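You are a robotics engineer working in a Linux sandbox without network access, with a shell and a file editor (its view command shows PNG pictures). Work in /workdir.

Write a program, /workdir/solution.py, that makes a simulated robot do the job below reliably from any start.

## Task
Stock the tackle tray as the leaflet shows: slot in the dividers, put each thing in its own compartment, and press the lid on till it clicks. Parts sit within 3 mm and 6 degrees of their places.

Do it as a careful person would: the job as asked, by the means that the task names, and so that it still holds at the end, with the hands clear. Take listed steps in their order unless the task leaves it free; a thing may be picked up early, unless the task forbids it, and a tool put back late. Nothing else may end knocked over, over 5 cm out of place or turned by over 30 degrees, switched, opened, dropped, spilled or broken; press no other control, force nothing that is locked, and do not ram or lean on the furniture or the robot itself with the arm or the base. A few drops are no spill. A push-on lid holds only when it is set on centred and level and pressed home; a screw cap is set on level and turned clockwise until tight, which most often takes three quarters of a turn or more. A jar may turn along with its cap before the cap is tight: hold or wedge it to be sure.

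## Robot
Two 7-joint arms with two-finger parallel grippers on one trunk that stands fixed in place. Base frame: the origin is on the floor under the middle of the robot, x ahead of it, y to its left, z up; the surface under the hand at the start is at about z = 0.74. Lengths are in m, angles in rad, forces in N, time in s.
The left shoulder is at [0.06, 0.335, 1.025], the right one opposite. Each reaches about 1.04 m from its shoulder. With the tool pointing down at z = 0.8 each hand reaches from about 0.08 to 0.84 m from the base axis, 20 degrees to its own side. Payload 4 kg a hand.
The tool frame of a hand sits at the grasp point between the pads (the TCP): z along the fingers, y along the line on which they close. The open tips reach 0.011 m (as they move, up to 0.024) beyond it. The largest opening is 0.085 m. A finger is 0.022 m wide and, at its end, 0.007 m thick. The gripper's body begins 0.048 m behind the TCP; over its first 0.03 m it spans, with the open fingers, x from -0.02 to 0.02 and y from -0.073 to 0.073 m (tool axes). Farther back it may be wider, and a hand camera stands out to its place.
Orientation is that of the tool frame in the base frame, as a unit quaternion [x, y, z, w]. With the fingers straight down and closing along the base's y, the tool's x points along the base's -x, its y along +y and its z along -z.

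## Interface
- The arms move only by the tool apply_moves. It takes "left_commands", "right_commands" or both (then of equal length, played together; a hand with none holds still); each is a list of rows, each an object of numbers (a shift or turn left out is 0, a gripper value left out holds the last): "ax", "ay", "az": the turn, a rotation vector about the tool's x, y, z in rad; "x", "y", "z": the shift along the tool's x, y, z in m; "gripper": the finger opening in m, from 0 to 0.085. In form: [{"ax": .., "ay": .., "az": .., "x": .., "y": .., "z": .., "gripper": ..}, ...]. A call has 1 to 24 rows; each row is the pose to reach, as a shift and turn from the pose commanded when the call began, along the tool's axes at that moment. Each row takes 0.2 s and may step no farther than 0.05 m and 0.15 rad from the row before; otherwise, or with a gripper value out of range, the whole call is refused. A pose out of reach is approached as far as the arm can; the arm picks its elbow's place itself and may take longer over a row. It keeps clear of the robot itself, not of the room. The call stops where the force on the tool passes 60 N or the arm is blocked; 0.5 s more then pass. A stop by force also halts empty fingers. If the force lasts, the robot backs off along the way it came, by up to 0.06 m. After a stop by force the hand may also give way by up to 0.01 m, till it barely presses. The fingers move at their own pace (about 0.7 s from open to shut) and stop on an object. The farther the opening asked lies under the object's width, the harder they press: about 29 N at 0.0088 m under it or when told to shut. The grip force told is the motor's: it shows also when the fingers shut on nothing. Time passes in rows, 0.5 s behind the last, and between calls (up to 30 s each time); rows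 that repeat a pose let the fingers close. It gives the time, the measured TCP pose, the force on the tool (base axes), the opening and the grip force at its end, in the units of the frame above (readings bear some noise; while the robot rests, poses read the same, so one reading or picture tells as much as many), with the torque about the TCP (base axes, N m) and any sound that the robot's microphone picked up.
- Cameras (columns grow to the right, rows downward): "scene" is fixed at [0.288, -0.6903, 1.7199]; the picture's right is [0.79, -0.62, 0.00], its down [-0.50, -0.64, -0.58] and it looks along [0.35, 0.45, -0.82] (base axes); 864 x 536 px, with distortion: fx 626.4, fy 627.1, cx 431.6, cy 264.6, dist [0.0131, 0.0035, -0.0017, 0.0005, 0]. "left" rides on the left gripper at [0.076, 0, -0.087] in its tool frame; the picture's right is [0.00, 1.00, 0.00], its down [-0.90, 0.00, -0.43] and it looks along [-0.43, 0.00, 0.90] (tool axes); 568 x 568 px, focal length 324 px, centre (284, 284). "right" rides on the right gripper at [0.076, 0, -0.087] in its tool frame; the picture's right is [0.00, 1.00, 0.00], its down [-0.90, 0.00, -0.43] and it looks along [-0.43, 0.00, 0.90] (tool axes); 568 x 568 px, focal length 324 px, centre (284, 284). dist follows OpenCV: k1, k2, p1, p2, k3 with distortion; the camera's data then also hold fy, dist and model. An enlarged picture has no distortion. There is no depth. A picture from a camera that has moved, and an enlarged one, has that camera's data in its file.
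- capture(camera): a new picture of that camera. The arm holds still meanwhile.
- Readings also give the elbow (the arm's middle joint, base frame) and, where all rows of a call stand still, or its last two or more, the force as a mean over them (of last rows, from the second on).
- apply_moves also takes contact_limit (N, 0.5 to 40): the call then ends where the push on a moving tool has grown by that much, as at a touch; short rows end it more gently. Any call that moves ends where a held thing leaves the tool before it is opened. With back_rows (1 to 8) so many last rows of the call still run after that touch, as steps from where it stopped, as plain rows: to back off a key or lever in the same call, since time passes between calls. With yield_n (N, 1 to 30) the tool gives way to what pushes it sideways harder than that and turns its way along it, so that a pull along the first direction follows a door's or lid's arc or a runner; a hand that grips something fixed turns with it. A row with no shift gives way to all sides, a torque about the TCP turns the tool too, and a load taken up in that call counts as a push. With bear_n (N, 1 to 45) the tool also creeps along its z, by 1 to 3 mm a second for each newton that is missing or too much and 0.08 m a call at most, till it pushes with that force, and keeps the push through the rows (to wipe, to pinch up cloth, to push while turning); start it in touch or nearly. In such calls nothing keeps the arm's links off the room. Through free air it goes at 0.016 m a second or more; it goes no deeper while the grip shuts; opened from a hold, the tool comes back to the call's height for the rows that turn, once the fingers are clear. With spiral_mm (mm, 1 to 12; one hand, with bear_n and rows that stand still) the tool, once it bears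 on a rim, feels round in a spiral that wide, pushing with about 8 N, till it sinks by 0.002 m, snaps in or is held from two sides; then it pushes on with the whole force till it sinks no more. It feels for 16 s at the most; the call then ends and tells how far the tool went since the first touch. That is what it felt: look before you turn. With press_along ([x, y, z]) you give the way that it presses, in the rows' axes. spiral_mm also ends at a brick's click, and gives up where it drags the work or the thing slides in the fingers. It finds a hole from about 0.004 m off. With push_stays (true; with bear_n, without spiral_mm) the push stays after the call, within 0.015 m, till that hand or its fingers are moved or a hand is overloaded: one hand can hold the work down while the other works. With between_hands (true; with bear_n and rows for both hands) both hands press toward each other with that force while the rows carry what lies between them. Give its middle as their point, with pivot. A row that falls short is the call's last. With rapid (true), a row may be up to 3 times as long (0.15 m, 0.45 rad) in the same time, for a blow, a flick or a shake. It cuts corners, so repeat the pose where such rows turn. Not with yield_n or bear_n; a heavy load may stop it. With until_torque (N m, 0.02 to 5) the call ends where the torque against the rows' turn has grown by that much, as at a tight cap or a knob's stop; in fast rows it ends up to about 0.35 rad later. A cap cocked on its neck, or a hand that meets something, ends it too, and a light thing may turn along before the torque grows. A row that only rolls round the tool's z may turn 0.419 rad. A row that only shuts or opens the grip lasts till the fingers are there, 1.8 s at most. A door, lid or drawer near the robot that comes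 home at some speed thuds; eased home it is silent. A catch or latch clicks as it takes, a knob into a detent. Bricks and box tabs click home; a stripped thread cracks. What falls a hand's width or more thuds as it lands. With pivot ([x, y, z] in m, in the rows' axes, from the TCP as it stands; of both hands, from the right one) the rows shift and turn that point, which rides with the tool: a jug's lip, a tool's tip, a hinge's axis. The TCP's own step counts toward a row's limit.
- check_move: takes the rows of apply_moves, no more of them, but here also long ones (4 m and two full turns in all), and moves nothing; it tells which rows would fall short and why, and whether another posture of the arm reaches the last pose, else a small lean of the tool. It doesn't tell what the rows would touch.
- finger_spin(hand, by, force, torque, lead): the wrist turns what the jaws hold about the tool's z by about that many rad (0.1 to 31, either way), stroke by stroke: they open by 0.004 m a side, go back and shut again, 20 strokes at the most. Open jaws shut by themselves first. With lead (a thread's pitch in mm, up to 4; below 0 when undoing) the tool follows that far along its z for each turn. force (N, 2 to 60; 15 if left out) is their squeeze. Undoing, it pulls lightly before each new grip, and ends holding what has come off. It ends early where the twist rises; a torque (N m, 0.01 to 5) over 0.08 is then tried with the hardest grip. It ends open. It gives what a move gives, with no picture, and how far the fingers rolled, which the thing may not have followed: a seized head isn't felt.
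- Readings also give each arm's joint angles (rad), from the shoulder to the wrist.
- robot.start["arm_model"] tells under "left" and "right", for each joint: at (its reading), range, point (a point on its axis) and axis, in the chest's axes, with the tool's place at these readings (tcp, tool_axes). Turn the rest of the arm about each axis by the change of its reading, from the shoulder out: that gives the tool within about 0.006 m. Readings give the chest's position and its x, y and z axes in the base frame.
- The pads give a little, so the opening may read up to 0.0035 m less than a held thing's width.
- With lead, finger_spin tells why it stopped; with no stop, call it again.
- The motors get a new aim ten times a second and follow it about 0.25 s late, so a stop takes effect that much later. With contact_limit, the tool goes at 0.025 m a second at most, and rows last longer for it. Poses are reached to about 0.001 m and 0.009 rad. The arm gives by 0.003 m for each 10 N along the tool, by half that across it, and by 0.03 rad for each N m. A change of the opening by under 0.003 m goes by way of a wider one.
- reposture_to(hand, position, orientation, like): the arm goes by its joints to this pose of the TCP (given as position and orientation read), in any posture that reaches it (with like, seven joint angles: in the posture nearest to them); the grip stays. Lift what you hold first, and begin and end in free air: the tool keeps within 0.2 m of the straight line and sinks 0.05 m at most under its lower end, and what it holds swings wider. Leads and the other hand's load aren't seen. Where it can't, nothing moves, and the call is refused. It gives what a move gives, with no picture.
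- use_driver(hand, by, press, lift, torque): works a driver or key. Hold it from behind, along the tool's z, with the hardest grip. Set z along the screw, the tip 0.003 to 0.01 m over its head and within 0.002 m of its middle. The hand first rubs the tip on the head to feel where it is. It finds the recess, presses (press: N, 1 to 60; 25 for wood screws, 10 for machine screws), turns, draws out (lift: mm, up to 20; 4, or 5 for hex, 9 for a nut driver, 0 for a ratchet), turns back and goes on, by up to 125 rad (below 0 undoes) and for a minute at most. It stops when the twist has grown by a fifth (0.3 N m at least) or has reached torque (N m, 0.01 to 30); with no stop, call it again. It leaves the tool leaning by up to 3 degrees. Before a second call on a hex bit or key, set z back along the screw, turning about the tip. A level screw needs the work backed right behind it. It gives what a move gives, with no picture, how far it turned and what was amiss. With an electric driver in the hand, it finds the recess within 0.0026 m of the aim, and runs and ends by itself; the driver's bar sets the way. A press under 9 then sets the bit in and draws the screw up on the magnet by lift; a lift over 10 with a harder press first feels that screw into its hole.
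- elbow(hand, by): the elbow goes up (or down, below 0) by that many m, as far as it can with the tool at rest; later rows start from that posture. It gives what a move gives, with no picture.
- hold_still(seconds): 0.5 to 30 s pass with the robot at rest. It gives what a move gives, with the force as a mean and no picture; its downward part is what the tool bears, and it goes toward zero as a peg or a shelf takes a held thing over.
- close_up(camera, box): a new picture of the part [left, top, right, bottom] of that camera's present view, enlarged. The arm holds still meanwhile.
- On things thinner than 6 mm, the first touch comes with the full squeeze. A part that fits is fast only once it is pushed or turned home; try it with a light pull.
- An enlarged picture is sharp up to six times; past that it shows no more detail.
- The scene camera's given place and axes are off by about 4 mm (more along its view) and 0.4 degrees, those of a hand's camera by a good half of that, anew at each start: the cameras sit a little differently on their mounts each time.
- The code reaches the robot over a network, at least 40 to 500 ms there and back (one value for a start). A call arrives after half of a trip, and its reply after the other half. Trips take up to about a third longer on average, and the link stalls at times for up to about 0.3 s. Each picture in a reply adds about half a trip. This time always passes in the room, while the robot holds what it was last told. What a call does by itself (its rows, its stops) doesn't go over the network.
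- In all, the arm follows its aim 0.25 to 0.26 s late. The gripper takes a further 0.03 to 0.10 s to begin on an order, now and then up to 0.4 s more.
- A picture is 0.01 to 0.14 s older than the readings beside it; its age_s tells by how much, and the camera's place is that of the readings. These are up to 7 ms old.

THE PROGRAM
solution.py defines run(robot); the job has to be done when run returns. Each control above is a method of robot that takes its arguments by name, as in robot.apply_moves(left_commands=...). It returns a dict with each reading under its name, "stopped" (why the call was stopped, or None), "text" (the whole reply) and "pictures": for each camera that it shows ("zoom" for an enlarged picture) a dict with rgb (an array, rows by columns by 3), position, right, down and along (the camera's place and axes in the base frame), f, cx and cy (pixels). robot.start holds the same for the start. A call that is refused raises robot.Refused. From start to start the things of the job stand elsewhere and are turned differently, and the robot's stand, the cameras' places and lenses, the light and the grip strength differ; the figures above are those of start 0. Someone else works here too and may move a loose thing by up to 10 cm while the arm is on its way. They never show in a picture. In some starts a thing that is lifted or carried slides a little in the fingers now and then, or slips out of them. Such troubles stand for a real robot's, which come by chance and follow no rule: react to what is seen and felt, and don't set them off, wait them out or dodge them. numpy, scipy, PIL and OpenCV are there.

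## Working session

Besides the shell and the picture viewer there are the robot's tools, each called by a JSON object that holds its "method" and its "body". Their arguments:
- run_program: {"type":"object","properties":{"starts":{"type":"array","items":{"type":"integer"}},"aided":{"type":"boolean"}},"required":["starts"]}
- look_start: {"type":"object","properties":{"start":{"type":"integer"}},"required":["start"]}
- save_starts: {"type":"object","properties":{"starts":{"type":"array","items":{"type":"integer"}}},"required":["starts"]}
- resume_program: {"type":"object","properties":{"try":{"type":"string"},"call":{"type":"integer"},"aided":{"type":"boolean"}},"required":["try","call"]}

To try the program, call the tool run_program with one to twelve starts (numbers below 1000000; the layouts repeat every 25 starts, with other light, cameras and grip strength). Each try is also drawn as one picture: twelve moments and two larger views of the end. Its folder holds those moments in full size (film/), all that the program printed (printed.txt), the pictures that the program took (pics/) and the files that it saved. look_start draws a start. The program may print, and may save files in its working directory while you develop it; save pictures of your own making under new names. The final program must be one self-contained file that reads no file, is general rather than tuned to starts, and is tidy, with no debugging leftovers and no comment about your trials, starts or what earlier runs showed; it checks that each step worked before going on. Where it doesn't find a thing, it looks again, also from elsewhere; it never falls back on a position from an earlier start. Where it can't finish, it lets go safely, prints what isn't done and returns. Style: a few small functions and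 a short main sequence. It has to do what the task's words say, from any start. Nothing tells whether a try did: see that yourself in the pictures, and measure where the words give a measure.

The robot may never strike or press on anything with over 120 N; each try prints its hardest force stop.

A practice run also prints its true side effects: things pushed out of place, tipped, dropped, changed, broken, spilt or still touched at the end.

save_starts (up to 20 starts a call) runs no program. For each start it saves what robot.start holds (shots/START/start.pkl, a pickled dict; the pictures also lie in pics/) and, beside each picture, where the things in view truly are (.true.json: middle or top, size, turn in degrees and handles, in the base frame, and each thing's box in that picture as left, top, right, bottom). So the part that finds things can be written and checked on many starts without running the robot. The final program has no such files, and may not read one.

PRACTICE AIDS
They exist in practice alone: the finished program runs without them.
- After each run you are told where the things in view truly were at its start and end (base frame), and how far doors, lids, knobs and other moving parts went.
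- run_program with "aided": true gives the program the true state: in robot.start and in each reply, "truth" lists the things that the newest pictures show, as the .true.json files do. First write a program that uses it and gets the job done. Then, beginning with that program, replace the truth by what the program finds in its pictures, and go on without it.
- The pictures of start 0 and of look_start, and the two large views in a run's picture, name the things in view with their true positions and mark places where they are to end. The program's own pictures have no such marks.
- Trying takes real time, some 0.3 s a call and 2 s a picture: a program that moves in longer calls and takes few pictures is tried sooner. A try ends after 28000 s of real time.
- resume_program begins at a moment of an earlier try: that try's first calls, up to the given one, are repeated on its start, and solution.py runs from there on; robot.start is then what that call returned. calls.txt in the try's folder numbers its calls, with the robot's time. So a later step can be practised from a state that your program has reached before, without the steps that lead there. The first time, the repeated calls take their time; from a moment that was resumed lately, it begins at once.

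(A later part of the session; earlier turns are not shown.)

{"method": "run_program", "body": {"starts": [51,52,28,29,30,35,41,67,44,47,48,33]}}

```text
start 51: the program ran to its end; ended at 13 s after 4 calls; force stops 0; side effects: none; picture: runs/015_start51/film.png
truly, at the start (base frame, m): divider middle [0.57, -0.054, 0.767], turned 0.0 degrees; divider middle [0.57, -0.09, 0.767], turned 0.0 degrees; divider middle [0.57, -0.126, 0.767], turned 0.0 degrees; divider middle [0.57, -0.162, 0.767], turned 0.0 degrees; divider middle [0.57, -0.198, 0.767], turned 0.0 degrees; divider middle [0.57, -0.234, 0.767], turned 0.0 degrees; divider middle [0.57, -0.27, 0.767], turned 0.0 degrees; divider middle [0.57, -0.306, 0.767], turned 0.0 degrees; blue minnow lure middle [0.852, 0.137, 0.758], turned 94.0 degrees; pink minnow lure middle [0.812, 0.041, 0.758], turned 157.0 degrees; red crankbait middle [0.671, 0.148, 0.759], turned 65.0 degrees; yellow crankbait middle [0.685, 0.035, 0.759], turned 0.0 degrees; green crankbait middle [0.919, 0.092, 0.749], turned 83.0 degrees; round bobber middle [0.564, 0.199, 0.766], turned -153.0 degrees; round bobber middle [0.551, 0.249, 0.756], turned 178.0 degrees; bell sinker middle [0.535, 0.004, 0.762], turned 165.0 degrees
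truly, at the end (base frame, m): divider middle [0.57, -0.054, 0.767], turned 0.0 degrees; divider middle [0.57, -0.09, 0.767], turned 0.0 degrees; divider middle [0.57, -0.126, 0.767], turned 0.0 degrees; divider middle [0.57, -0.162, 0.767], turned 0.0 degrees; divider middle [0.57, -0.198, 0.767], turned 0.0 degrees; divider middle [0.57, -0.234, 0.767], turned 0.0 degrees; divider middle [0.57, -0.27, 0.767], turned 0.0 degrees; divider middle [0.57, -0.306, 0.767], turned 0.0 degrees; blue minnow lure middle [0.852, 0.137, 0.758], turned 94.0 degrees; pink minnow lure middle [0.812, 0.041, 0.758], turned 157.0 degrees; red crankbait middle [0.671, 0.148, 0.759], turned 65.0 degrees; yellow crankbait middle [0.685, 0.035, 0.759], turned 0.0 degrees; green crankbait middle [0.919, 0.092, 0.749], turned 83.0 degrees; round bobber middle [0.564, 0.199, 0.766], turned -153.0 degrees; round bobber middle [0.551, 0.249, 0.756], turned 178.0 degrees; bell sinker middle [0.535, 0.004, 0.762], turned 165.0 degrees

start 52: the program ran to its end; ended at 12 s after 4 calls; force stops 0; side effects: none; picture: runs/015_start52/film.png
truly, at the start (base frame, m): divider middle [0.57, -0.104, 0.767], turned 0.0 degrees; divider middle [0.57, -0.14, 0.767], turned 0.0 degrees; divider middle [0.57, -0.176, 0.767], turned 0.0 degrees; divider middle [0.57, -0.212, 0.767], turned 0.0 degrees; divider middle [0.57, -0.248, 0.767], turned 0.0 degrees; divider middle [0.57, -0.284, 0.767], turned 0.0 degrees; divider middle [0.57, -0.32, 0.767], turned 0.0 degrees; divider middle [0.57, -0.356, 0.767], turned 0.0 degrees; blue minnow lure middle [0.874, 0.081, 0.755], turned -164.0 degrees; pink minnow lure middle [0.813, -0.025, 0.758], turned 8.0 degrees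; red crankbait middle [0.619, 0.213, 0.749], turned 61.0 degrees; yellow crankbait middle [0.532, -0.048, 0.759], turned 168.0 degrees; green crankbait middle [0.608, -0.055, 0.759], turned 78.0 degrees; round bobber middle [0.619, 0.051, 0.766], turned 85.0 degrees; round bobber middle [0.81, 0.035, 0.766], turned -64.0 degrees; bell sinker middle [0.913, 0.027, 0.752], turned 52.0 degrees
truly, at the end (base frame, m): divider middle [0.57, -0.104, 0.767], turned 0.0 degrees; divider middle [0.57, -0.14, 0.767], turned 0.0 degrees; divider middle [0.57, -0.176, 0.767], turned 0.0 degrees; divider middle [0.57, -0.212, 0.767], turned 0.0 degrees; divider middle [0.57, -0.248, 0.767], turned 0.0 degrees; divider middle [0.57, -0.284, 0.767], turned 0.0 degrees; divider middle [0.57, -0.32, 0.767], turned 0.0 degrees; divider middle [0.57, -0.356, 0.767], turned 0.0 degrees; blue minnow lure middle [0.874, 0.081, 0.755], turned -164.0 degrees; pink minnow lure middle [0.813, -0.025, 0.758], turned 8.0 degrees; red crankbait middle [0.619, 0.213, 0.749], turned 61.0 degrees; yellow crankbait middle [0.532, -0.048, 0.759], turned 168.0 degrees; green crankbait middle [0.608, -0.055, 0.759], turned 78.0 degrees; round bobber middle [0.619, 0.051, 0.766], turned 85.0 degrees; round bobber middle [0.81, 0.035, 0.766], turned -64.0 degrees; bell sinker middle [0.913, 0.027, 0.752], turned 52.0 degrees

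start 28: the program ran to its end; ended at 13 s after 4 calls; force stops 0; side effects: none; picture: runs/015_start28/film.png
truly, at the start (base frame, m): divider middle [0.47, -0.004, 0.767], turned 0.0 degrees; divider middle [0.47, -0.04, 0.767], turned 0.0 degrees; divider middle [0.47, -0.076, 0.767], turned 0.0 degrees; divider middle [0.47, -0.112, 0.767], turned 0.0 degrees; divider middle [0.47, -0.148, 0.767], turned 0.0 degrees; divider middle [0.47, -0.184, 0.767], turned 0.0 degrees; divider middle [0.47, -0.22, 0.767], turned 0.0 degrees; divider middle [0.47, -0.256, 0.767], turned 0.0 degrees; blue minnow lure middle [0.736, 0.141, 0.758], turned -54.0 degrees; pink minnow lure middle [0.536, 0.072, 0.758], turned 68.0 degrees; red crankbait middle [0.627, 0.292, 0.752], turned -83.0 degrees; yellow crankbait middle [0.73, 0.259, 0.759], turned -114.0 degrees; green crankbait middle [0.539, 0.311, 0.749], turned 32.0 degrees; round bobber middle [0.415, 0.232, 0.766], turned 47.0 degrees; round bobber middle [0.47, 0.231, 0.766], turned -24.0 degrees; bell sinker middle [0.663, 0.162, 0.762], turned -12.0 degrees
truly, at the end (base frame, m): divider middle [0.47, -0.004, 0.767], turned 0.0 degrees; divider middle [0.47, -0.04, 0.767], turned 0.0 degrees; divider middle [0.47, -0.076, 0.767], turned 0.0 degrees; divider middle [0.47, -0.112, 0.767], turned 0.0 degrees; divider middle [0.47, -0.148, 0.767], turned 0.0 degrees; divider middle [0.47, -0.184, 0.767], turned 0.0 degrees; divider middle [0.47, -0.22, 0.767], turned 0.0 degrees; divider middle [0.47, -0.256, 0.767], turned 0.0 degrees; blue minnow lure middle [0.736, 0.141, 0.758], turned -54.0 degrees; pink minnow lure middle [0.536, 0.072, 0.758], turned 68.0 degrees; red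 crankbait middle [0.627, 0.292, 0.752], turned -83.0 degrees; yellow crankbait middle [0.73, 0.259, 0.759], turned -114.0 degrees; green crankbait middle [0.539, 0.311, 0.749], turned 32.0 degrees; round bobber middle [0.415, 0.232, 0.766], turned 47.0 degrees; round bobber middle [0.47, 0.231, 0.766], turned -24.0 degrees; bell sinker middle [0.663, 0.162, 0.762], turned -12.0 degrees

start 29: the program ran to its end; ended at 13 s after 4 calls; force stops 0; side effects: none; picture: runs/015_start29/film.png
truly, at the start (base frame, m): divider middle [0.57, -0.104, 0.767], turned 0.0 degrees; divider middle [0.57, -0.14, 0.767], turned 0.0 degrees; divider middle [0.57, -0.176, 0.767], turned 0.0 degrees; divider middle [0.57, -0.212, 0.767], turned 0.0 degrees; divider middle [0.57, -0.248, 0.767], turned 0.0 degrees; divider middle [0.57, -0.284, 0.767], turned 0.0 degrees; divider middle [0.57, -0.32, 0.767], turned 0.0 degrees; divider middle [0.57, -0.356, 0.767], turned 0.0 degrees; blue minnow lure middle [0.893, 0.122, 0.747], turned 92.0 degrees; pink minnow lure middle [0.774, -0.003, 0.758], turned 93.0 degrees; red crankbait middle [0.772, 0.136, 0.759], turned 64.0 degrees; yellow crankbait middle [0.673, 0.069, 0.759], turned 103.0 degrees; green crankbait middle [0.676, 0.15, 0.759], turned 58.0 degrees; round bobber middle [0.849, 0.002, 0.766], turned 95.0 degrees; round bobber middle [0.517, 0.054, 0.766], turned -112.0 degrees; bell sinker middle [0.741, 0.196, 0.752], turned 8.0 degrees
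truly, at the end (base frame, m): divider middle [0.57, -0.104, 0.767], turned 0.0 degrees; divider middle [0.57, -0.14, 0.767], turned 0.0 degrees; divider middle [0.57, -0.176, 0.767], turned 0.0 degrees; divider middle [0.57, -0.212, 0.767], turned 0.0 degrees; divider middle [0.57, -0.248, 0.767], turned 0.0 degrees; divider middle [0.57, -0.284, 0.767], turned 0.0 degrees; divider middle [0.57, -0.32, 0.767], turned 0.0 degrees; divider middle [0.57, -0.356, 0.767], turned 0.0 degrees; blue minnow lure middle [0.893, 0.122, 0.747], turned 92.0 degrees; pink minnow lure middle [0.774, -0.003, 0.758], turned 93.0 degrees; red crankbait middle [0.772, 0.136, 0.759], turned 64.0 degrees; yellow crankbait middle [0.673, 0.069, 0.759], turned 103.0 degrees; green crankbait middle [0.676, 0.15, 0.759], turned 58.0 degrees; round bobber middle [0.849, 0.002, 0.766], turned 95.0 degrees; round bobber middle [0.517, 0.054, 0.766], turned -112.0 degrees; bell sinker middle [0.741, 0.196, 0.752], turned 8.0 degrees

start 30: the program ran to its end; ended at 13 s after 4 calls; force stops 0; side effects: none; picture: runs/015_start30/film.png
truly, at the start (base frame, m): divider middle [0.52, 0.046, 0.767], turned 0.0 degrees; divider middle [0.52, 0.01, 0.767], turned 0.0 degrees; divider middle [0.52, -0.026, 0.767], turned 0.0 degrees; divider middle [0.52, -0.062, 0.767], turned 0.0 degrees; divider middle [0.52, -0.098, 0.767], turned 0.0 degrees; divider middle [0.52, -0.134, 0.767], turned 0.0 degrees; divider middle [0.52, -0.17, 0.767], turned 0.0 degrees; divider middle [0.52, -0.206, 0.767], turned 0.0 degrees; blue minnow lure middle [0.763, 0.166, 0.758], turned 85.0 degrees; pink minnow lure middle [0.662, 0.182, 0.758], turned -9.0 degrees; red crankbait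 middle [0.723, 0.305, 0.759], turned -62.0 degrees; yellow crankbait middle [0.865, 0.186, 0.749], turned 83.0 degrees; green crankbait middle [0.631, 0.352, 0.749], turned -151.0 degrees; round bobber middle [0.713, 0.094, 0.766], turned -23.0 degrees; round bobber middle [0.462, 0.095, 0.766], turned -79.0 degrees; bell sinker middle [0.462, 0.001, 0.762], turned -178.0 degrees
truly, at the end (base frame, m): divider middle [0.52, 0.046, 0.767], turned 0.0 degrees; divider middle [0.52, 0.01, 0.767], turned 0.0 degrees; divider middle [0.52, -0.026, 0.767], turned 0.0 degrees; divider middle [0.52, -0.062, 0.767], turned 0.0 degrees; divider middle [0.52, -0.098, 0.767], turned 0.0 degrees; divider middle [0.52, -0.134, 0.767], turned 0.0 degrees; divider middle [0.52, -0.17, 0.767], turned 0.0 degrees; divider middle [0.52, -0.206, 0.767], turned 0.0 degrees; blue minnow lure middle [0.763, 0.166, 0.758], turned 85.0 degrees; pink minnow lure middle [0.662, 0.182, 0.758], turned -9.0 degrees; red crankbait middle [0.723, 0.305, 0.759], turned -62.0 degrees; yellow crankbait middle [0.865, 0.186, 0.749], turned 83.0 degrees; green crankbait middle [0.631, 0.352, 0.749], turned -151.0 degrees; round bobber middle [0.713, 0.094, 0.766], turned -23.0 degrees; round bobber middle [0.462, 0.095, 0.766], turned -79.0 degrees; bell sinker middle [0.462, 0.001, 0.762], turned -178.0 degrees

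start 35: the program ran to its end; ended at 13 s after 4 calls; force stops 0; side effects: none; picture: runs/015_start35/film.png
truly, at the start (base frame, m): divider middle [0.47, -0.004, 0.767], turned 0.0 degrees; divider middle [0.47, -0.04, 0.767], turned 0.0 degrees; divider middle [0.47, -0.076, 0.767], turned 0.0 degrees; divider middle [0.47, -0.112, 0.767], turned 0.0 degrees; divider middle [0.47, -0.148, 0.767], turned 0.0 degrees; divider middle [0.47, -0.184, 0.767], turned 0.0 degrees; divider middle [0.47, -0.22, 0.767], turned 0.0 degrees; divider middle [0.47, -0.256, 0.767], turned 0.0 degrees; blue minnow lure middle [0.725, 0.097, 0.758], turned 56.0 degrees; pink minnow lure middle [0.52, 0.3, 0.753], turned 91.0 degrees; red crankbait middle [0.734, 0.259, 0.759], turned 116.0 degrees; yellow crankbait middle [0.427, 0.033, 0.759], turned 180.0 degrees; green crankbait middle [0.418, 0.288, 0.749], turned -165.0 degrees; round bobber middle [0.572, 0.131, 0.766], turned 30.0 degrees; round bobber middle [0.611, 0.302, 0.753], turned 155.0 degrees; bell sinker middle [0.622, 0.101, 0.762], turned -119.0 degrees
truly, at the end (base frame, m): divider middle [0.47, -0.004, 0.767], turned 0.0 degrees; divider middle [0.47, -0.04, 0.767], turned 0.0 degrees; divider middle [0.47, -0.076, 0.767], turned 0.0 degrees; divider middle [0.47, -0.112, 0.767], turned 0.0 degrees; divider middle [0.47, -0.148, 0.767], turned 0.0 degrees; divider middle [0.47, -0.184, 0.767], turned 0.0 degrees; divider middle [0.47, -0.22, 0.767], turned 0.0 degrees; divider middle [0.47, -0.256, 0.767], turned 0.0 degrees; blue minnow lure middle [0.725, 0.097, 0.758], turned 56.0 degrees; pink minnow lure middle [0.52, 0.3, 0.753], turned 91.0 degrees; red crankbait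 middle [0.734, 0.259, 0.759], turned 116.0 degrees; yellow crankbait middle [0.427, 0.033, 0.759], turned 180.0 degrees; green crankbait middle [0.418, 0.288, 0.749], turned -165.0 degrees; round bobber middle [0.572, 0.131, 0.766], turned 30.0 degrees; round bobber middle [0.611, 0.302, 0.753], turned 155.0 degrees; bell sinker middle [0.622, 0.101, 0.762], turned -119.0 degrees

start 41: the program ran to its end; ended at 13 s after 4 calls; force stops 0; side effects: none; picture: runs/015_start41/film.png
truly, at the start (base frame, m): divider middle [0.52, -0.154, 0.767], turned 0.0 degrees; divider middle [0.52, -0.19, 0.767], turned 0.0 degrees; divider middle [0.52, -0.226, 0.767], turned 0.0 degrees; divider middle [0.52, -0.262, 0.767], turned 0.0 degrees; divider middle [0.52, -0.298, 0.767], turned 0.0 degrees; divider middle [0.52, -0.334, 0.767], turned 0.0 degrees; divider middle [0.52, -0.37, 0.767], turned 0.0 degrees; divider middle [0.52, -0.406, 0.767], turned 0.0 degrees; blue minnow lure middle [0.67, 0.09, 0.758], turned 94.0 degrees; pink minnow lure middle [0.732, -0.091, 0.758], turned -30.0 degrees; red crankbait middle [0.496, -0.06, 0.759], turned -160.0 degrees; yellow crankbait middle [0.561, 0.168, 0.749], turned -158.0 degrees; green crankbait middle [0.829, 0.0, 0.749], turned -117.0 degrees; round bobber middle [0.737, 0.137, 0.756], turned -163.0 degrees; round bobber middle [0.48, 0.143, 0.754], turned 22.0 degrees; bell sinker middle [0.604, 0.115, 0.762], turned -179.0 degrees
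truly, at the end (base frame, m): divider middle [0.52, -0.154, 0.767], turned 0.0 degrees; divider middle [0.52, -0.19, 0.767], turned 0.0 degrees; divider middle [0.52, -0.226, 0.767], turned 0.0 degrees; divider middle [0.52, -0.262, 0.767], turned 0.0 degrees; divider middle [0.52, -0.298, 0.767], turned 0.0 degrees; divider middle [0.52, -0.334, 0.767], turned 0.0 degrees; divider middle [0.52, -0.37, 0.767], turned 0.0 degrees; divider middle [0.52, -0.406, 0.767], turned 0.0 degrees; blue minnow lure middle [0.67, 0.09, 0.758], turned 94.0 degrees; pink minnow lure middle [0.732, -0.091, 0.758], turned -30.0 degrees; red crankbait middle [0.496, -0.06, 0.759], turned -160.0 degrees; yellow crankbait middle [0.561, 0.168, 0.749], turned -158.0 degrees; green crankbait middle [0.829, 0.0, 0.749], turned -117.0 degrees; round bobber middle [0.737, 0.137, 0.756], turned -163.0 degrees; round bobber middle [0.48, 0.143, 0.754], turned 22.0 degrees; bell sinker middle [0.604, 0.115, 0.762], turned -179.0 degrees

start 67: the program ran to its end; ended at 14 s after 4 calls; force stops 0; side effects: none; picture: runs/015_start67/film.png
truly, at the start (base frame, m): divider middle [0.47, -0.104, 0.767], turned 0.0 degrees; divider middle [0.47, -0.14, 0.767], turned 0.0 degrees; divider middle [0.47, -0.176, 0.767], turned 0.0 degrees; divider middle [0.47, -0.212, 0.767], turned 0.0 degrees; divider middle [0.47, -0.248, 0.767], turned 0.0 degrees; divider middle [0.47, -0.284, 0.767], turned 0.0 degrees; divider middle [0.47, -0.32, 0.767], turned 0.0 degrees; divider middle [0.47, -0.356, 0.767], turned 0.0 degrees; blue minnow lure middle [0.773, 0.052, 0.755], turned 147.0 degrees; pink minnow lure middle [0.665, 0.067, 0.758], turned 105.0 degrees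; red crankbait middle [0.597, 0.191, 0.749], turned -172.0 degrees; yellow crankbait middle [0.499, -0.037, 0.759], turned -111.0 degrees; green crankbait middle [0.541, 0.057, 0.759], turned -78.0 degrees; round bobber middle [0.447, 0.192, 0.756], turned 107.0 degrees; round bobber middle [0.739, -0.06, 0.766], turned -75.0 degrees; bell sinker middle [0.658, -0.05, 0.762], turned -130.0 degrees
truly, at the end (base frame, m): divider middle [0.47, -0.104, 0.767], turned 0.0 degrees; divider middle [0.47, -0.14, 0.767], turned 0.0 degrees; divider middle [0.47, -0.176, 0.767], turned 0.0 degrees; divider middle [0.47, -0.212, 0.767], turned 0.0 degrees; divider middle [0.47, -0.248, 0.767], turned 0.0 degrees; divider middle [0.47, -0.284, 0.767], turned 0.0 degrees; divider middle [0.47, -0.32, 0.767], turned 0.0 degrees; divider middle [0.47, -0.356, 0.767], turned 0.0 degrees; blue minnow lure middle [0.773, 0.052, 0.755], turned 147.0 degrees; pink minnow lure middle [0.665, 0.067, 0.758], turned 105.0 degrees; red crankbait middle [0.597, 0.191, 0.749], turned -172.0 degrees; yellow crankbait middle [0.499, -0.037, 0.759], turned -111.0 degrees; green crankbait middle [0.541, 0.057, 0.759], turned -78.0 degrees; round bobber middle [0.447, 0.192, 0.756], turned 107.0 degrees; round bobber middle [0.739, -0.06, 0.766], turned -75.0 degrees; bell sinker middle [0.658, -0.05, 0.762], turned -130.0 degrees

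start 44: the program ran to its end; ended at 12 s after 4 calls; force stops 0; side effects: none; picture: runs/015_start44/film.png
truly, at the start (base frame, m): divider middle [0.52, -0.054, 0.767], turned 0.0 degrees; divider middle [0.52, -0.09, 0.767], turned 0.0 degrees; divider middle [0.52, -0.126, 0.767], turned 0.0 degrees; divider middle [0.52, -0.162, 0.767], turned 0.0 degrees; divider middle [0.52, -0.198, 0.767], turned 0.0 degrees; divider middle [0.52, -0.234, 0.767], turned 0.0 degrees; divider middle [0.52, -0.27, 0.767], turned 0.0 degrees; divider middle [0.52, -0.306, 0.767], turned 0.0 degrees; blue minnow lure middle [0.697, 0.016, 0.758], turned 31.0 degrees; pink minnow lure middle [0.848, 0.157, 0.748], turned -60.0 degrees; red crankbait middle [0.584, 0.076, 0.759], turned -6.0 degrees; yellow crankbait middle [0.556, 0.252, 0.749], turned 102.0 degrees; green crankbait middle [0.672, 0.258, 0.749], turned -22.0 degrees; round bobber middle [0.783, 0.049, 0.766], turned 170.0 degrees; round bobber middle [0.78, 0.209, 0.766], turned 28.0 degrees; bell sinker middle [0.432, 0.12, 0.749], turned 120.0 degrees
truly, at the end (base frame, m): divider middle [0.52, -0.054, 0.767], turned 0.0 degrees; divider middle [0.52, -0.09, 0.767], turned 0.0 degrees; divider middle [0.52, -0.126, 0.767], turned 0.0 degrees; divider middle [0.52, -0.162, 0.767], turned 0.0 degrees; divider middle [0.52, -0.198, 0.767], turned 0.0 degrees; divider middle [0.52, -0.234, 0.767], turned 0.0 degrees; divider middle [0.52, -0.27, 0.767], turned 0.0 degrees; divider middle [0.52, -0.306, 0.767], turned 0.0 degrees; blue minnow lure middle [0.697, 0.016, 0.758], turned 31.0 degrees; pink minnow lure middle [0.848, 0.157, 0.748], turned -60.0 degrees; red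 crankbait middle [0.584, 0.076, 0.759], turned -6.0 degrees; yellow crankbait middle [0.556, 0.252, 0.749], turned 102.0 degrees; green crankbait middle [0.672, 0.258, 0.749], turned -22.0 degrees; round bobber middle [0.783, 0.049, 0.766], turned 170.0 degrees; round bobber middle [0.78, 0.209, 0.766], turned 28.0 degrees; bell sinker middle [0.432, 0.12, 0.749], turned 120.0 degrees

start 47: the program ran to its end; ended at 12 s after 4 calls; force stops 0; side effects: none; picture: runs/015_start47/film.png
truly, at the start (base frame, m): divider middle [0.47, -0.104, 0.767], turned 0.0 degrees; divider middle [0.47, -0.14, 0.767], turned 0.0 degrees; divider middle [0.47, -0.176, 0.767], turned 0.0 degrees; divider middle [0.47, -0.212, 0.767], turned 0.0 degrees; divider middle [0.47, -0.248, 0.767], turned 0.0 degrees; divider middle [0.47, -0.284, 0.767], turned 0.0 degrees; divider middle [0.47, -0.32, 0.767], turned 0.0 degrees; divider middle [0.47, -0.356, 0.767], turned 0.0 degrees; blue minnow lure middle [0.793, 0.014, 0.751], turned -158.0 degrees; pink minnow lure middle [0.635, -0.026, 0.758], turned 135.0 degrees; red crankbait middle [0.715, 0.159, 0.759], turned -81.0 degrees; yellow crankbait middle [0.597, 0.138, 0.759], turned 121.0 degrees; green crankbait middle [0.52, 0.118, 0.759], turned -17.0 degrees; round bobber middle [0.662, 0.1, 0.766], turned -36.0 degrees; round bobber middle [0.418, -0.051, 0.766], turned 83.0 degrees; bell sinker middle [0.785, 0.099, 0.752], turned -27.0 degrees
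truly, at the end (base frame, m): divider middle [0.47, -0.104, 0.767], turned 0.0 degrees; divider middle [0.47, -0.14, 0.767], turned 0.0 degrees; divider middle [0.47, -0.176, 0.767], turned 0.0 degrees; divider middle [0.47, -0.212, 0.767], turned 0.0 degrees; divider middle [0.47, -0.248, 0.767], turned 0.0 degrees; divider middle [0.47, -0.284, 0.767], turned 0.0 degrees; divider middle [0.47, -0.32, 0.767], turned 0.0 degrees; divider middle [0.47, -0.356, 0.767], turned 0.0 degrees; blue minnow lure middle [0.793, 0.014, 0.751], turned -158.0 degrees; pink minnow lure middle [0.635, -0.026, 0.758], turned 135.0 degrees; red crankbait middle [0.715, 0.159, 0.759], turned -81.0 degrees; yellow crankbait middle [0.597, 0.138, 0.759], turned 121.0 degrees; green crankbait middle [0.52, 0.118, 0.759], turned -17.0 degrees; round bobber middle [0.662, 0.1, 0.766], turned -36.0 degrees; round bobber middle [0.418, -0.051, 0.766], turned 83.0 degrees; bell sinker middle [0.785, 0.099, 0.752], turned -27.0 degrees

start 48: the program ran to its end; ended at 12 s after 4 calls; force stops 0; side effects: none; picture: runs/015_start48/film.png
truly, at the start (base frame, m): divider middle [0.47, 0.046, 0.767], turned 0.0 degrees; divider middle [0.47, 0.01, 0.767], turned 0.0 degrees; divider middle [0.47, -0.026, 0.767], turned 0.0 degrees; divider middle [0.47, -0.062, 0.767], turned 0.0 degrees; divider middle [0.47, -0.098, 0.767], turned 0.0 degrees; divider middle [0.47, -0.134, 0.767], turned 0.0 degrees; divider middle [0.47, -0.17, 0.767], turned 0.0 degrees; divider middle [0.47, -0.206, 0.767], turned 0.0 degrees; blue minnow lure middle [0.52, 0.264, 0.758], turned -176.0 degrees; pink minnow lure middle [0.698, 0.152, 0.758], turned 2.0 degrees;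 red crankbait middle [0.525, 0.364, 0.749], turned 156.0 degrees; yellow crankbait middle [0.553, 0.133, 0.759], turned -24.0 degrees; green crankbait middle [0.783, 0.262, 0.75], turned 14.0 degrees; round bobber middle [0.672, 0.318, 0.766], turned 110.0 degrees; round bobber middle [0.563, 0.186, 0.766], turned -2.0 degrees; bell sinker middle [0.388, 0.005, 0.749], turned 30.0 degrees
truly, at the end (base frame, m): divider middle [0.47, 0.046, 0.767], turned 0.0 degrees; divider middle [0.47, 0.01, 0.767], turned 0.0 degrees; divider middle [0.47, -0.026, 0.767], turned 0.0 degrees; divider middle [0.47, -0.062, 0.767], turned 0.0 degrees; divider middle [0.47, -0.098, 0.767], turned 0.0 degrees; divider middle [0.47, -0.134, 0.767], turned 0.0 degrees; divider middle [0.47, -0.17, 0.767], turned 0.0 degrees; divider middle [0.47, -0.206, 0.767], turned 0.0 degrees; blue minnow lure middle [0.52, 0.264, 0.758], turned -176.0 degrees; pink minnow lure middle [0.698, 0.152, 0.758], turned 2.0 degrees; red crankbait middle [0.525, 0.364, 0.749], turned 156.0 degrees; yellow crankbait middle [0.553, 0.133, 0.759], turned -24.0 degrees; green crankbait middle [0.783, 0.262, 0.75], turned 14.0 degrees; round bobber middle [0.672, 0.318, 0.766], turned 110.0 degrees; round bobber middle [0.563, 0.186, 0.766], turned -2.0 degrees; bell sinker middle [0.388, 0.005, 0.749], turned 30.0 degrees

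start 33: the program ran to its end; ended at 13 s after 4 calls; force stops 0; side effects: none; picture: runs/015_start33/film.png
truly, at the start (base frame, m): divider middle [0.52, -0.004, 0.767], turned 0.0 degrees; divider middle [0.52, -0.04, 0.767], turned 0.0 degrees; divider middle [0.52, -0.076, 0.767], turned 0.0 degrees; divider middle [0.52, -0.112, 0.767], turned 0.0 degrees; divider middle [0.52, -0.148, 0.767], turned 0.0 degrees; divider middle [0.52, -0.184, 0.767], turned 0.0 degrees; divider middle [0.52, -0.22, 0.767], turned 0.0 degrees; divider middle [0.52, -0.256, 0.767], turned 0.0 degrees; blue minnow lure middle [0.744, 0.098, 0.758], turned 17.0 degrees; pink minnow lure middle [0.548, 0.312, 0.748], turned 27.0 degrees; red crankbait middle [0.549, 0.09, 0.759], turned 13.0 degrees; yellow crankbait middle [0.572, 0.211, 0.759], turned -28.0 degrees; green crankbait middle [0.638, 0.274, 0.758], turned -90.0 degrees; round bobber middle [0.647, 0.131, 0.766], turned 124.0 degrees; round bobber middle [0.536, 0.146, 0.766], turned 149.0 degrees; bell sinker middle [0.707, 0.253, 0.762], turned -102.0 degrees
truly, at the end (base frame, m): divider middle [0.52, -0.004, 0.767], turned 0.0 degrees; divider middle [0.52, -0.04, 0.767], turned 0.0 degrees; divider middle [0.52, -0.112, 0.767], turned 0.0 degrees; divider middle [0.52, -0.148, 0.767], turned 0.0 degrees; divider middle [0.52, -0.184, 0.767], turned 0.0 degrees; divider middle [0.52, -0.22, 0.767], turned 0.0 degrees; divider middle [0.52, -0.256, 0.767], turned 0.0 degrees; blue minnow lure middle [0.744, 0.098, 0.758], turned 17.0 degrees; pink minnow lure middle [0.548, 0.312, 0.748], turned 27.0 degrees; red crankbait middle [0.549, 0.09, 0.759], turned 13.0 degrees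; yellow crankbait middle [0.572, 0.211, 0.759], turned -28.0 degrees; green crankbait middle [0.638, 0.274, 0.758], turned -90.0 degrees; round bobber middle [0.647, 0.131, 0.766], turned 124.0 degrees; round bobber middle [0.536, 0.146, 0.766], turned 149.0 degrees; bell sinker middle [0.707, 0.253, 0.762], turned -102.0 degrees; bell sinker middle [0.831, 0.208, 0.752], turned -33.0 degrees
```

```bash
cd /workdir; ls runs | tail -20; cat runs/015_start51/out.txt; echo ----; cat runs/015_start51/printed.txt; cat src/dbg.py; cat src/x_full.py; wc -l src/*
```

```text
010_start26
011_start22
012_start16
012_start26
012_start27
013_start16
014_start25
014_start36
015_start28
015_start29
015_start30
015_start33
015_start35
015_start41
015_start44
015_start47
015_start48
015_start51
015_start52
015_start67
Traceback (most recent call last):
  File "solution.py", line 1522, in run
    try: _run(Timed(robot))
         ~~~~^^^^^^^^^^^^^^
  File "solution.py", line 1480, in run
    undone = do_job(bench)
  File "solution.py", line 1466, in do_job
    if not bench.attempt(bench.calibrate):
           ~~~~~~~~~~~~~^^^^^^^^^^^^^^^^^
  File "solution.py", line 609, in attempt
    step(*arguments)
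    ~~~~^^^^^^^^^^^^
  File "solution.py", line 552, in calibrate
    tray = find_tray(self.right)
  File "solution.py", line 509, in find_tray
    view = arm.snap()
  File "solution.py", line 451, in snap
    return View(self.robot.capture(camera=self.side)["pictures"][self.side], self)
                ~~~~~~~~~~~~~~~~~~^^^^^^^^^^^^^^^^^^
  File "solution.py", line 1513, in f
    if r['t']>LIMITS[1] or time.time()-T0>LIMITS[2]: raise Abort()
       ~^^^^^
KeyError: 't'

END wall 18 cpu 0 apply 3/14 captu 1/3
----
# ---- debug
import pickle, time
LOG=[]
def keep(tag,v,**k):
    d=dict(v.__dict__);d['rgb']=None;d['free']=cv2.imencode('.png',v.free)[1];d['raw']=cv2.imencode('.png',v.raw)[1];LOG.append((tag,d,k))
_vi=View.__init__
def _init(self,picture,arm):
    _vi(self,picture,arm);self.raw=picture['rgb'];self.tool=arm.pose;self.gap=arm.gap;self.other=(arm.other.pose,arm.other.gap);self.cast=arm.cast.copy();self.side=arm.side;self.n=len(LOG);self.t=arm.reply['t'];keep('v',self)
View.__init__=_init
np.set_printoptions(suppress=True,linewidth=200,precision=2)
def show(p): return f"{np.round(p[:3,3]*1e3,1)} {np.round(np.degrees(turn_of(p)),2)}"
def extra(arm): return [l[:150] for l in arm.reply['text'].split('\n') if not l.startswith(('left_','right_','t:','chest')) and 'joints allow' not in l and 'as was asked' not in l]
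import builtins
_out=open('out.txt','w')
COUNT=[0]
class Abort(Exception): pass
def print(*a):
    builtins.print(*a,file=_out,flush=True)
    if str(a[0]).startswith(('Trouble','  leaflet')):
        COUNT[0]+=1
        if COUNT[0]>LIMITS[0]: raise Abort()
LIMITS=[10,2400,3600]
T0=time.time();SPENT={}
def clock(): return f"wall {time.time()-T0:.0f} cpu {time.process_time():.0f} "+' '.join(f'{k[:5]} {n}/{s:.0f}' for k,(n,s) in SPENT.items())
class Timed:
    def __init__(s,robot): s.robot=robot;s.start=robot.start;s.Refused=robot.Refused
    def __getattr__(s,k):
        def f(**kw):
            t=time.time();r=getattr(s.robot,k)(**kw);n,x=SPENT.get(k,(0,0));SPENT[k]=(n+1,x+time.time()-t)
            if 'heard' in r['text']: print('  HEARD',[l for l in r['text'].split('\n') if 'heard' in l],r['t'])
            if r['t']>LIMITS[1] or time.time()-T0>LIMITS[2]: raise Abort()
            return r
        return f
NOTES=[]
def note(tag,name,views,pose): NOTES.append((tag,name,[v.n for v in views],pose))
def tilt(p): return np.degrees(np.arccos(np.clip(p[2,2],-1,1)))
def att(p): return f"{np.round(p[:3,3]*1e3)} {np.round(Rotation.from_matrix(p[:3,:3]@attitude(0)).as_euler('ZXY',degrees=True))}"
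_run=run
def run(robot):
  try: _run(Timed(robot))
  except Abort: print('ABORT')
  except Exception:
    import traceback;print(traceback.format_exc())
  finally: print('END',clock());pickle.dump((LOG,NOTES),open('log.pkl','wb'))
  472 src/a_base.py
  152 src/b_tray.py
  108 src/c_div.py
  197 src/d_shape.py
   37 src/dbg.py
  163 src/e_find.py
  261 src/f_move.py
  108 src/g_lid.py
   21 src/h_main.py
   26 src/x_collect.py
   14 src/x_div.py
   22 src/x_fing.py
    7 src/x_full.py
 1588 total
```

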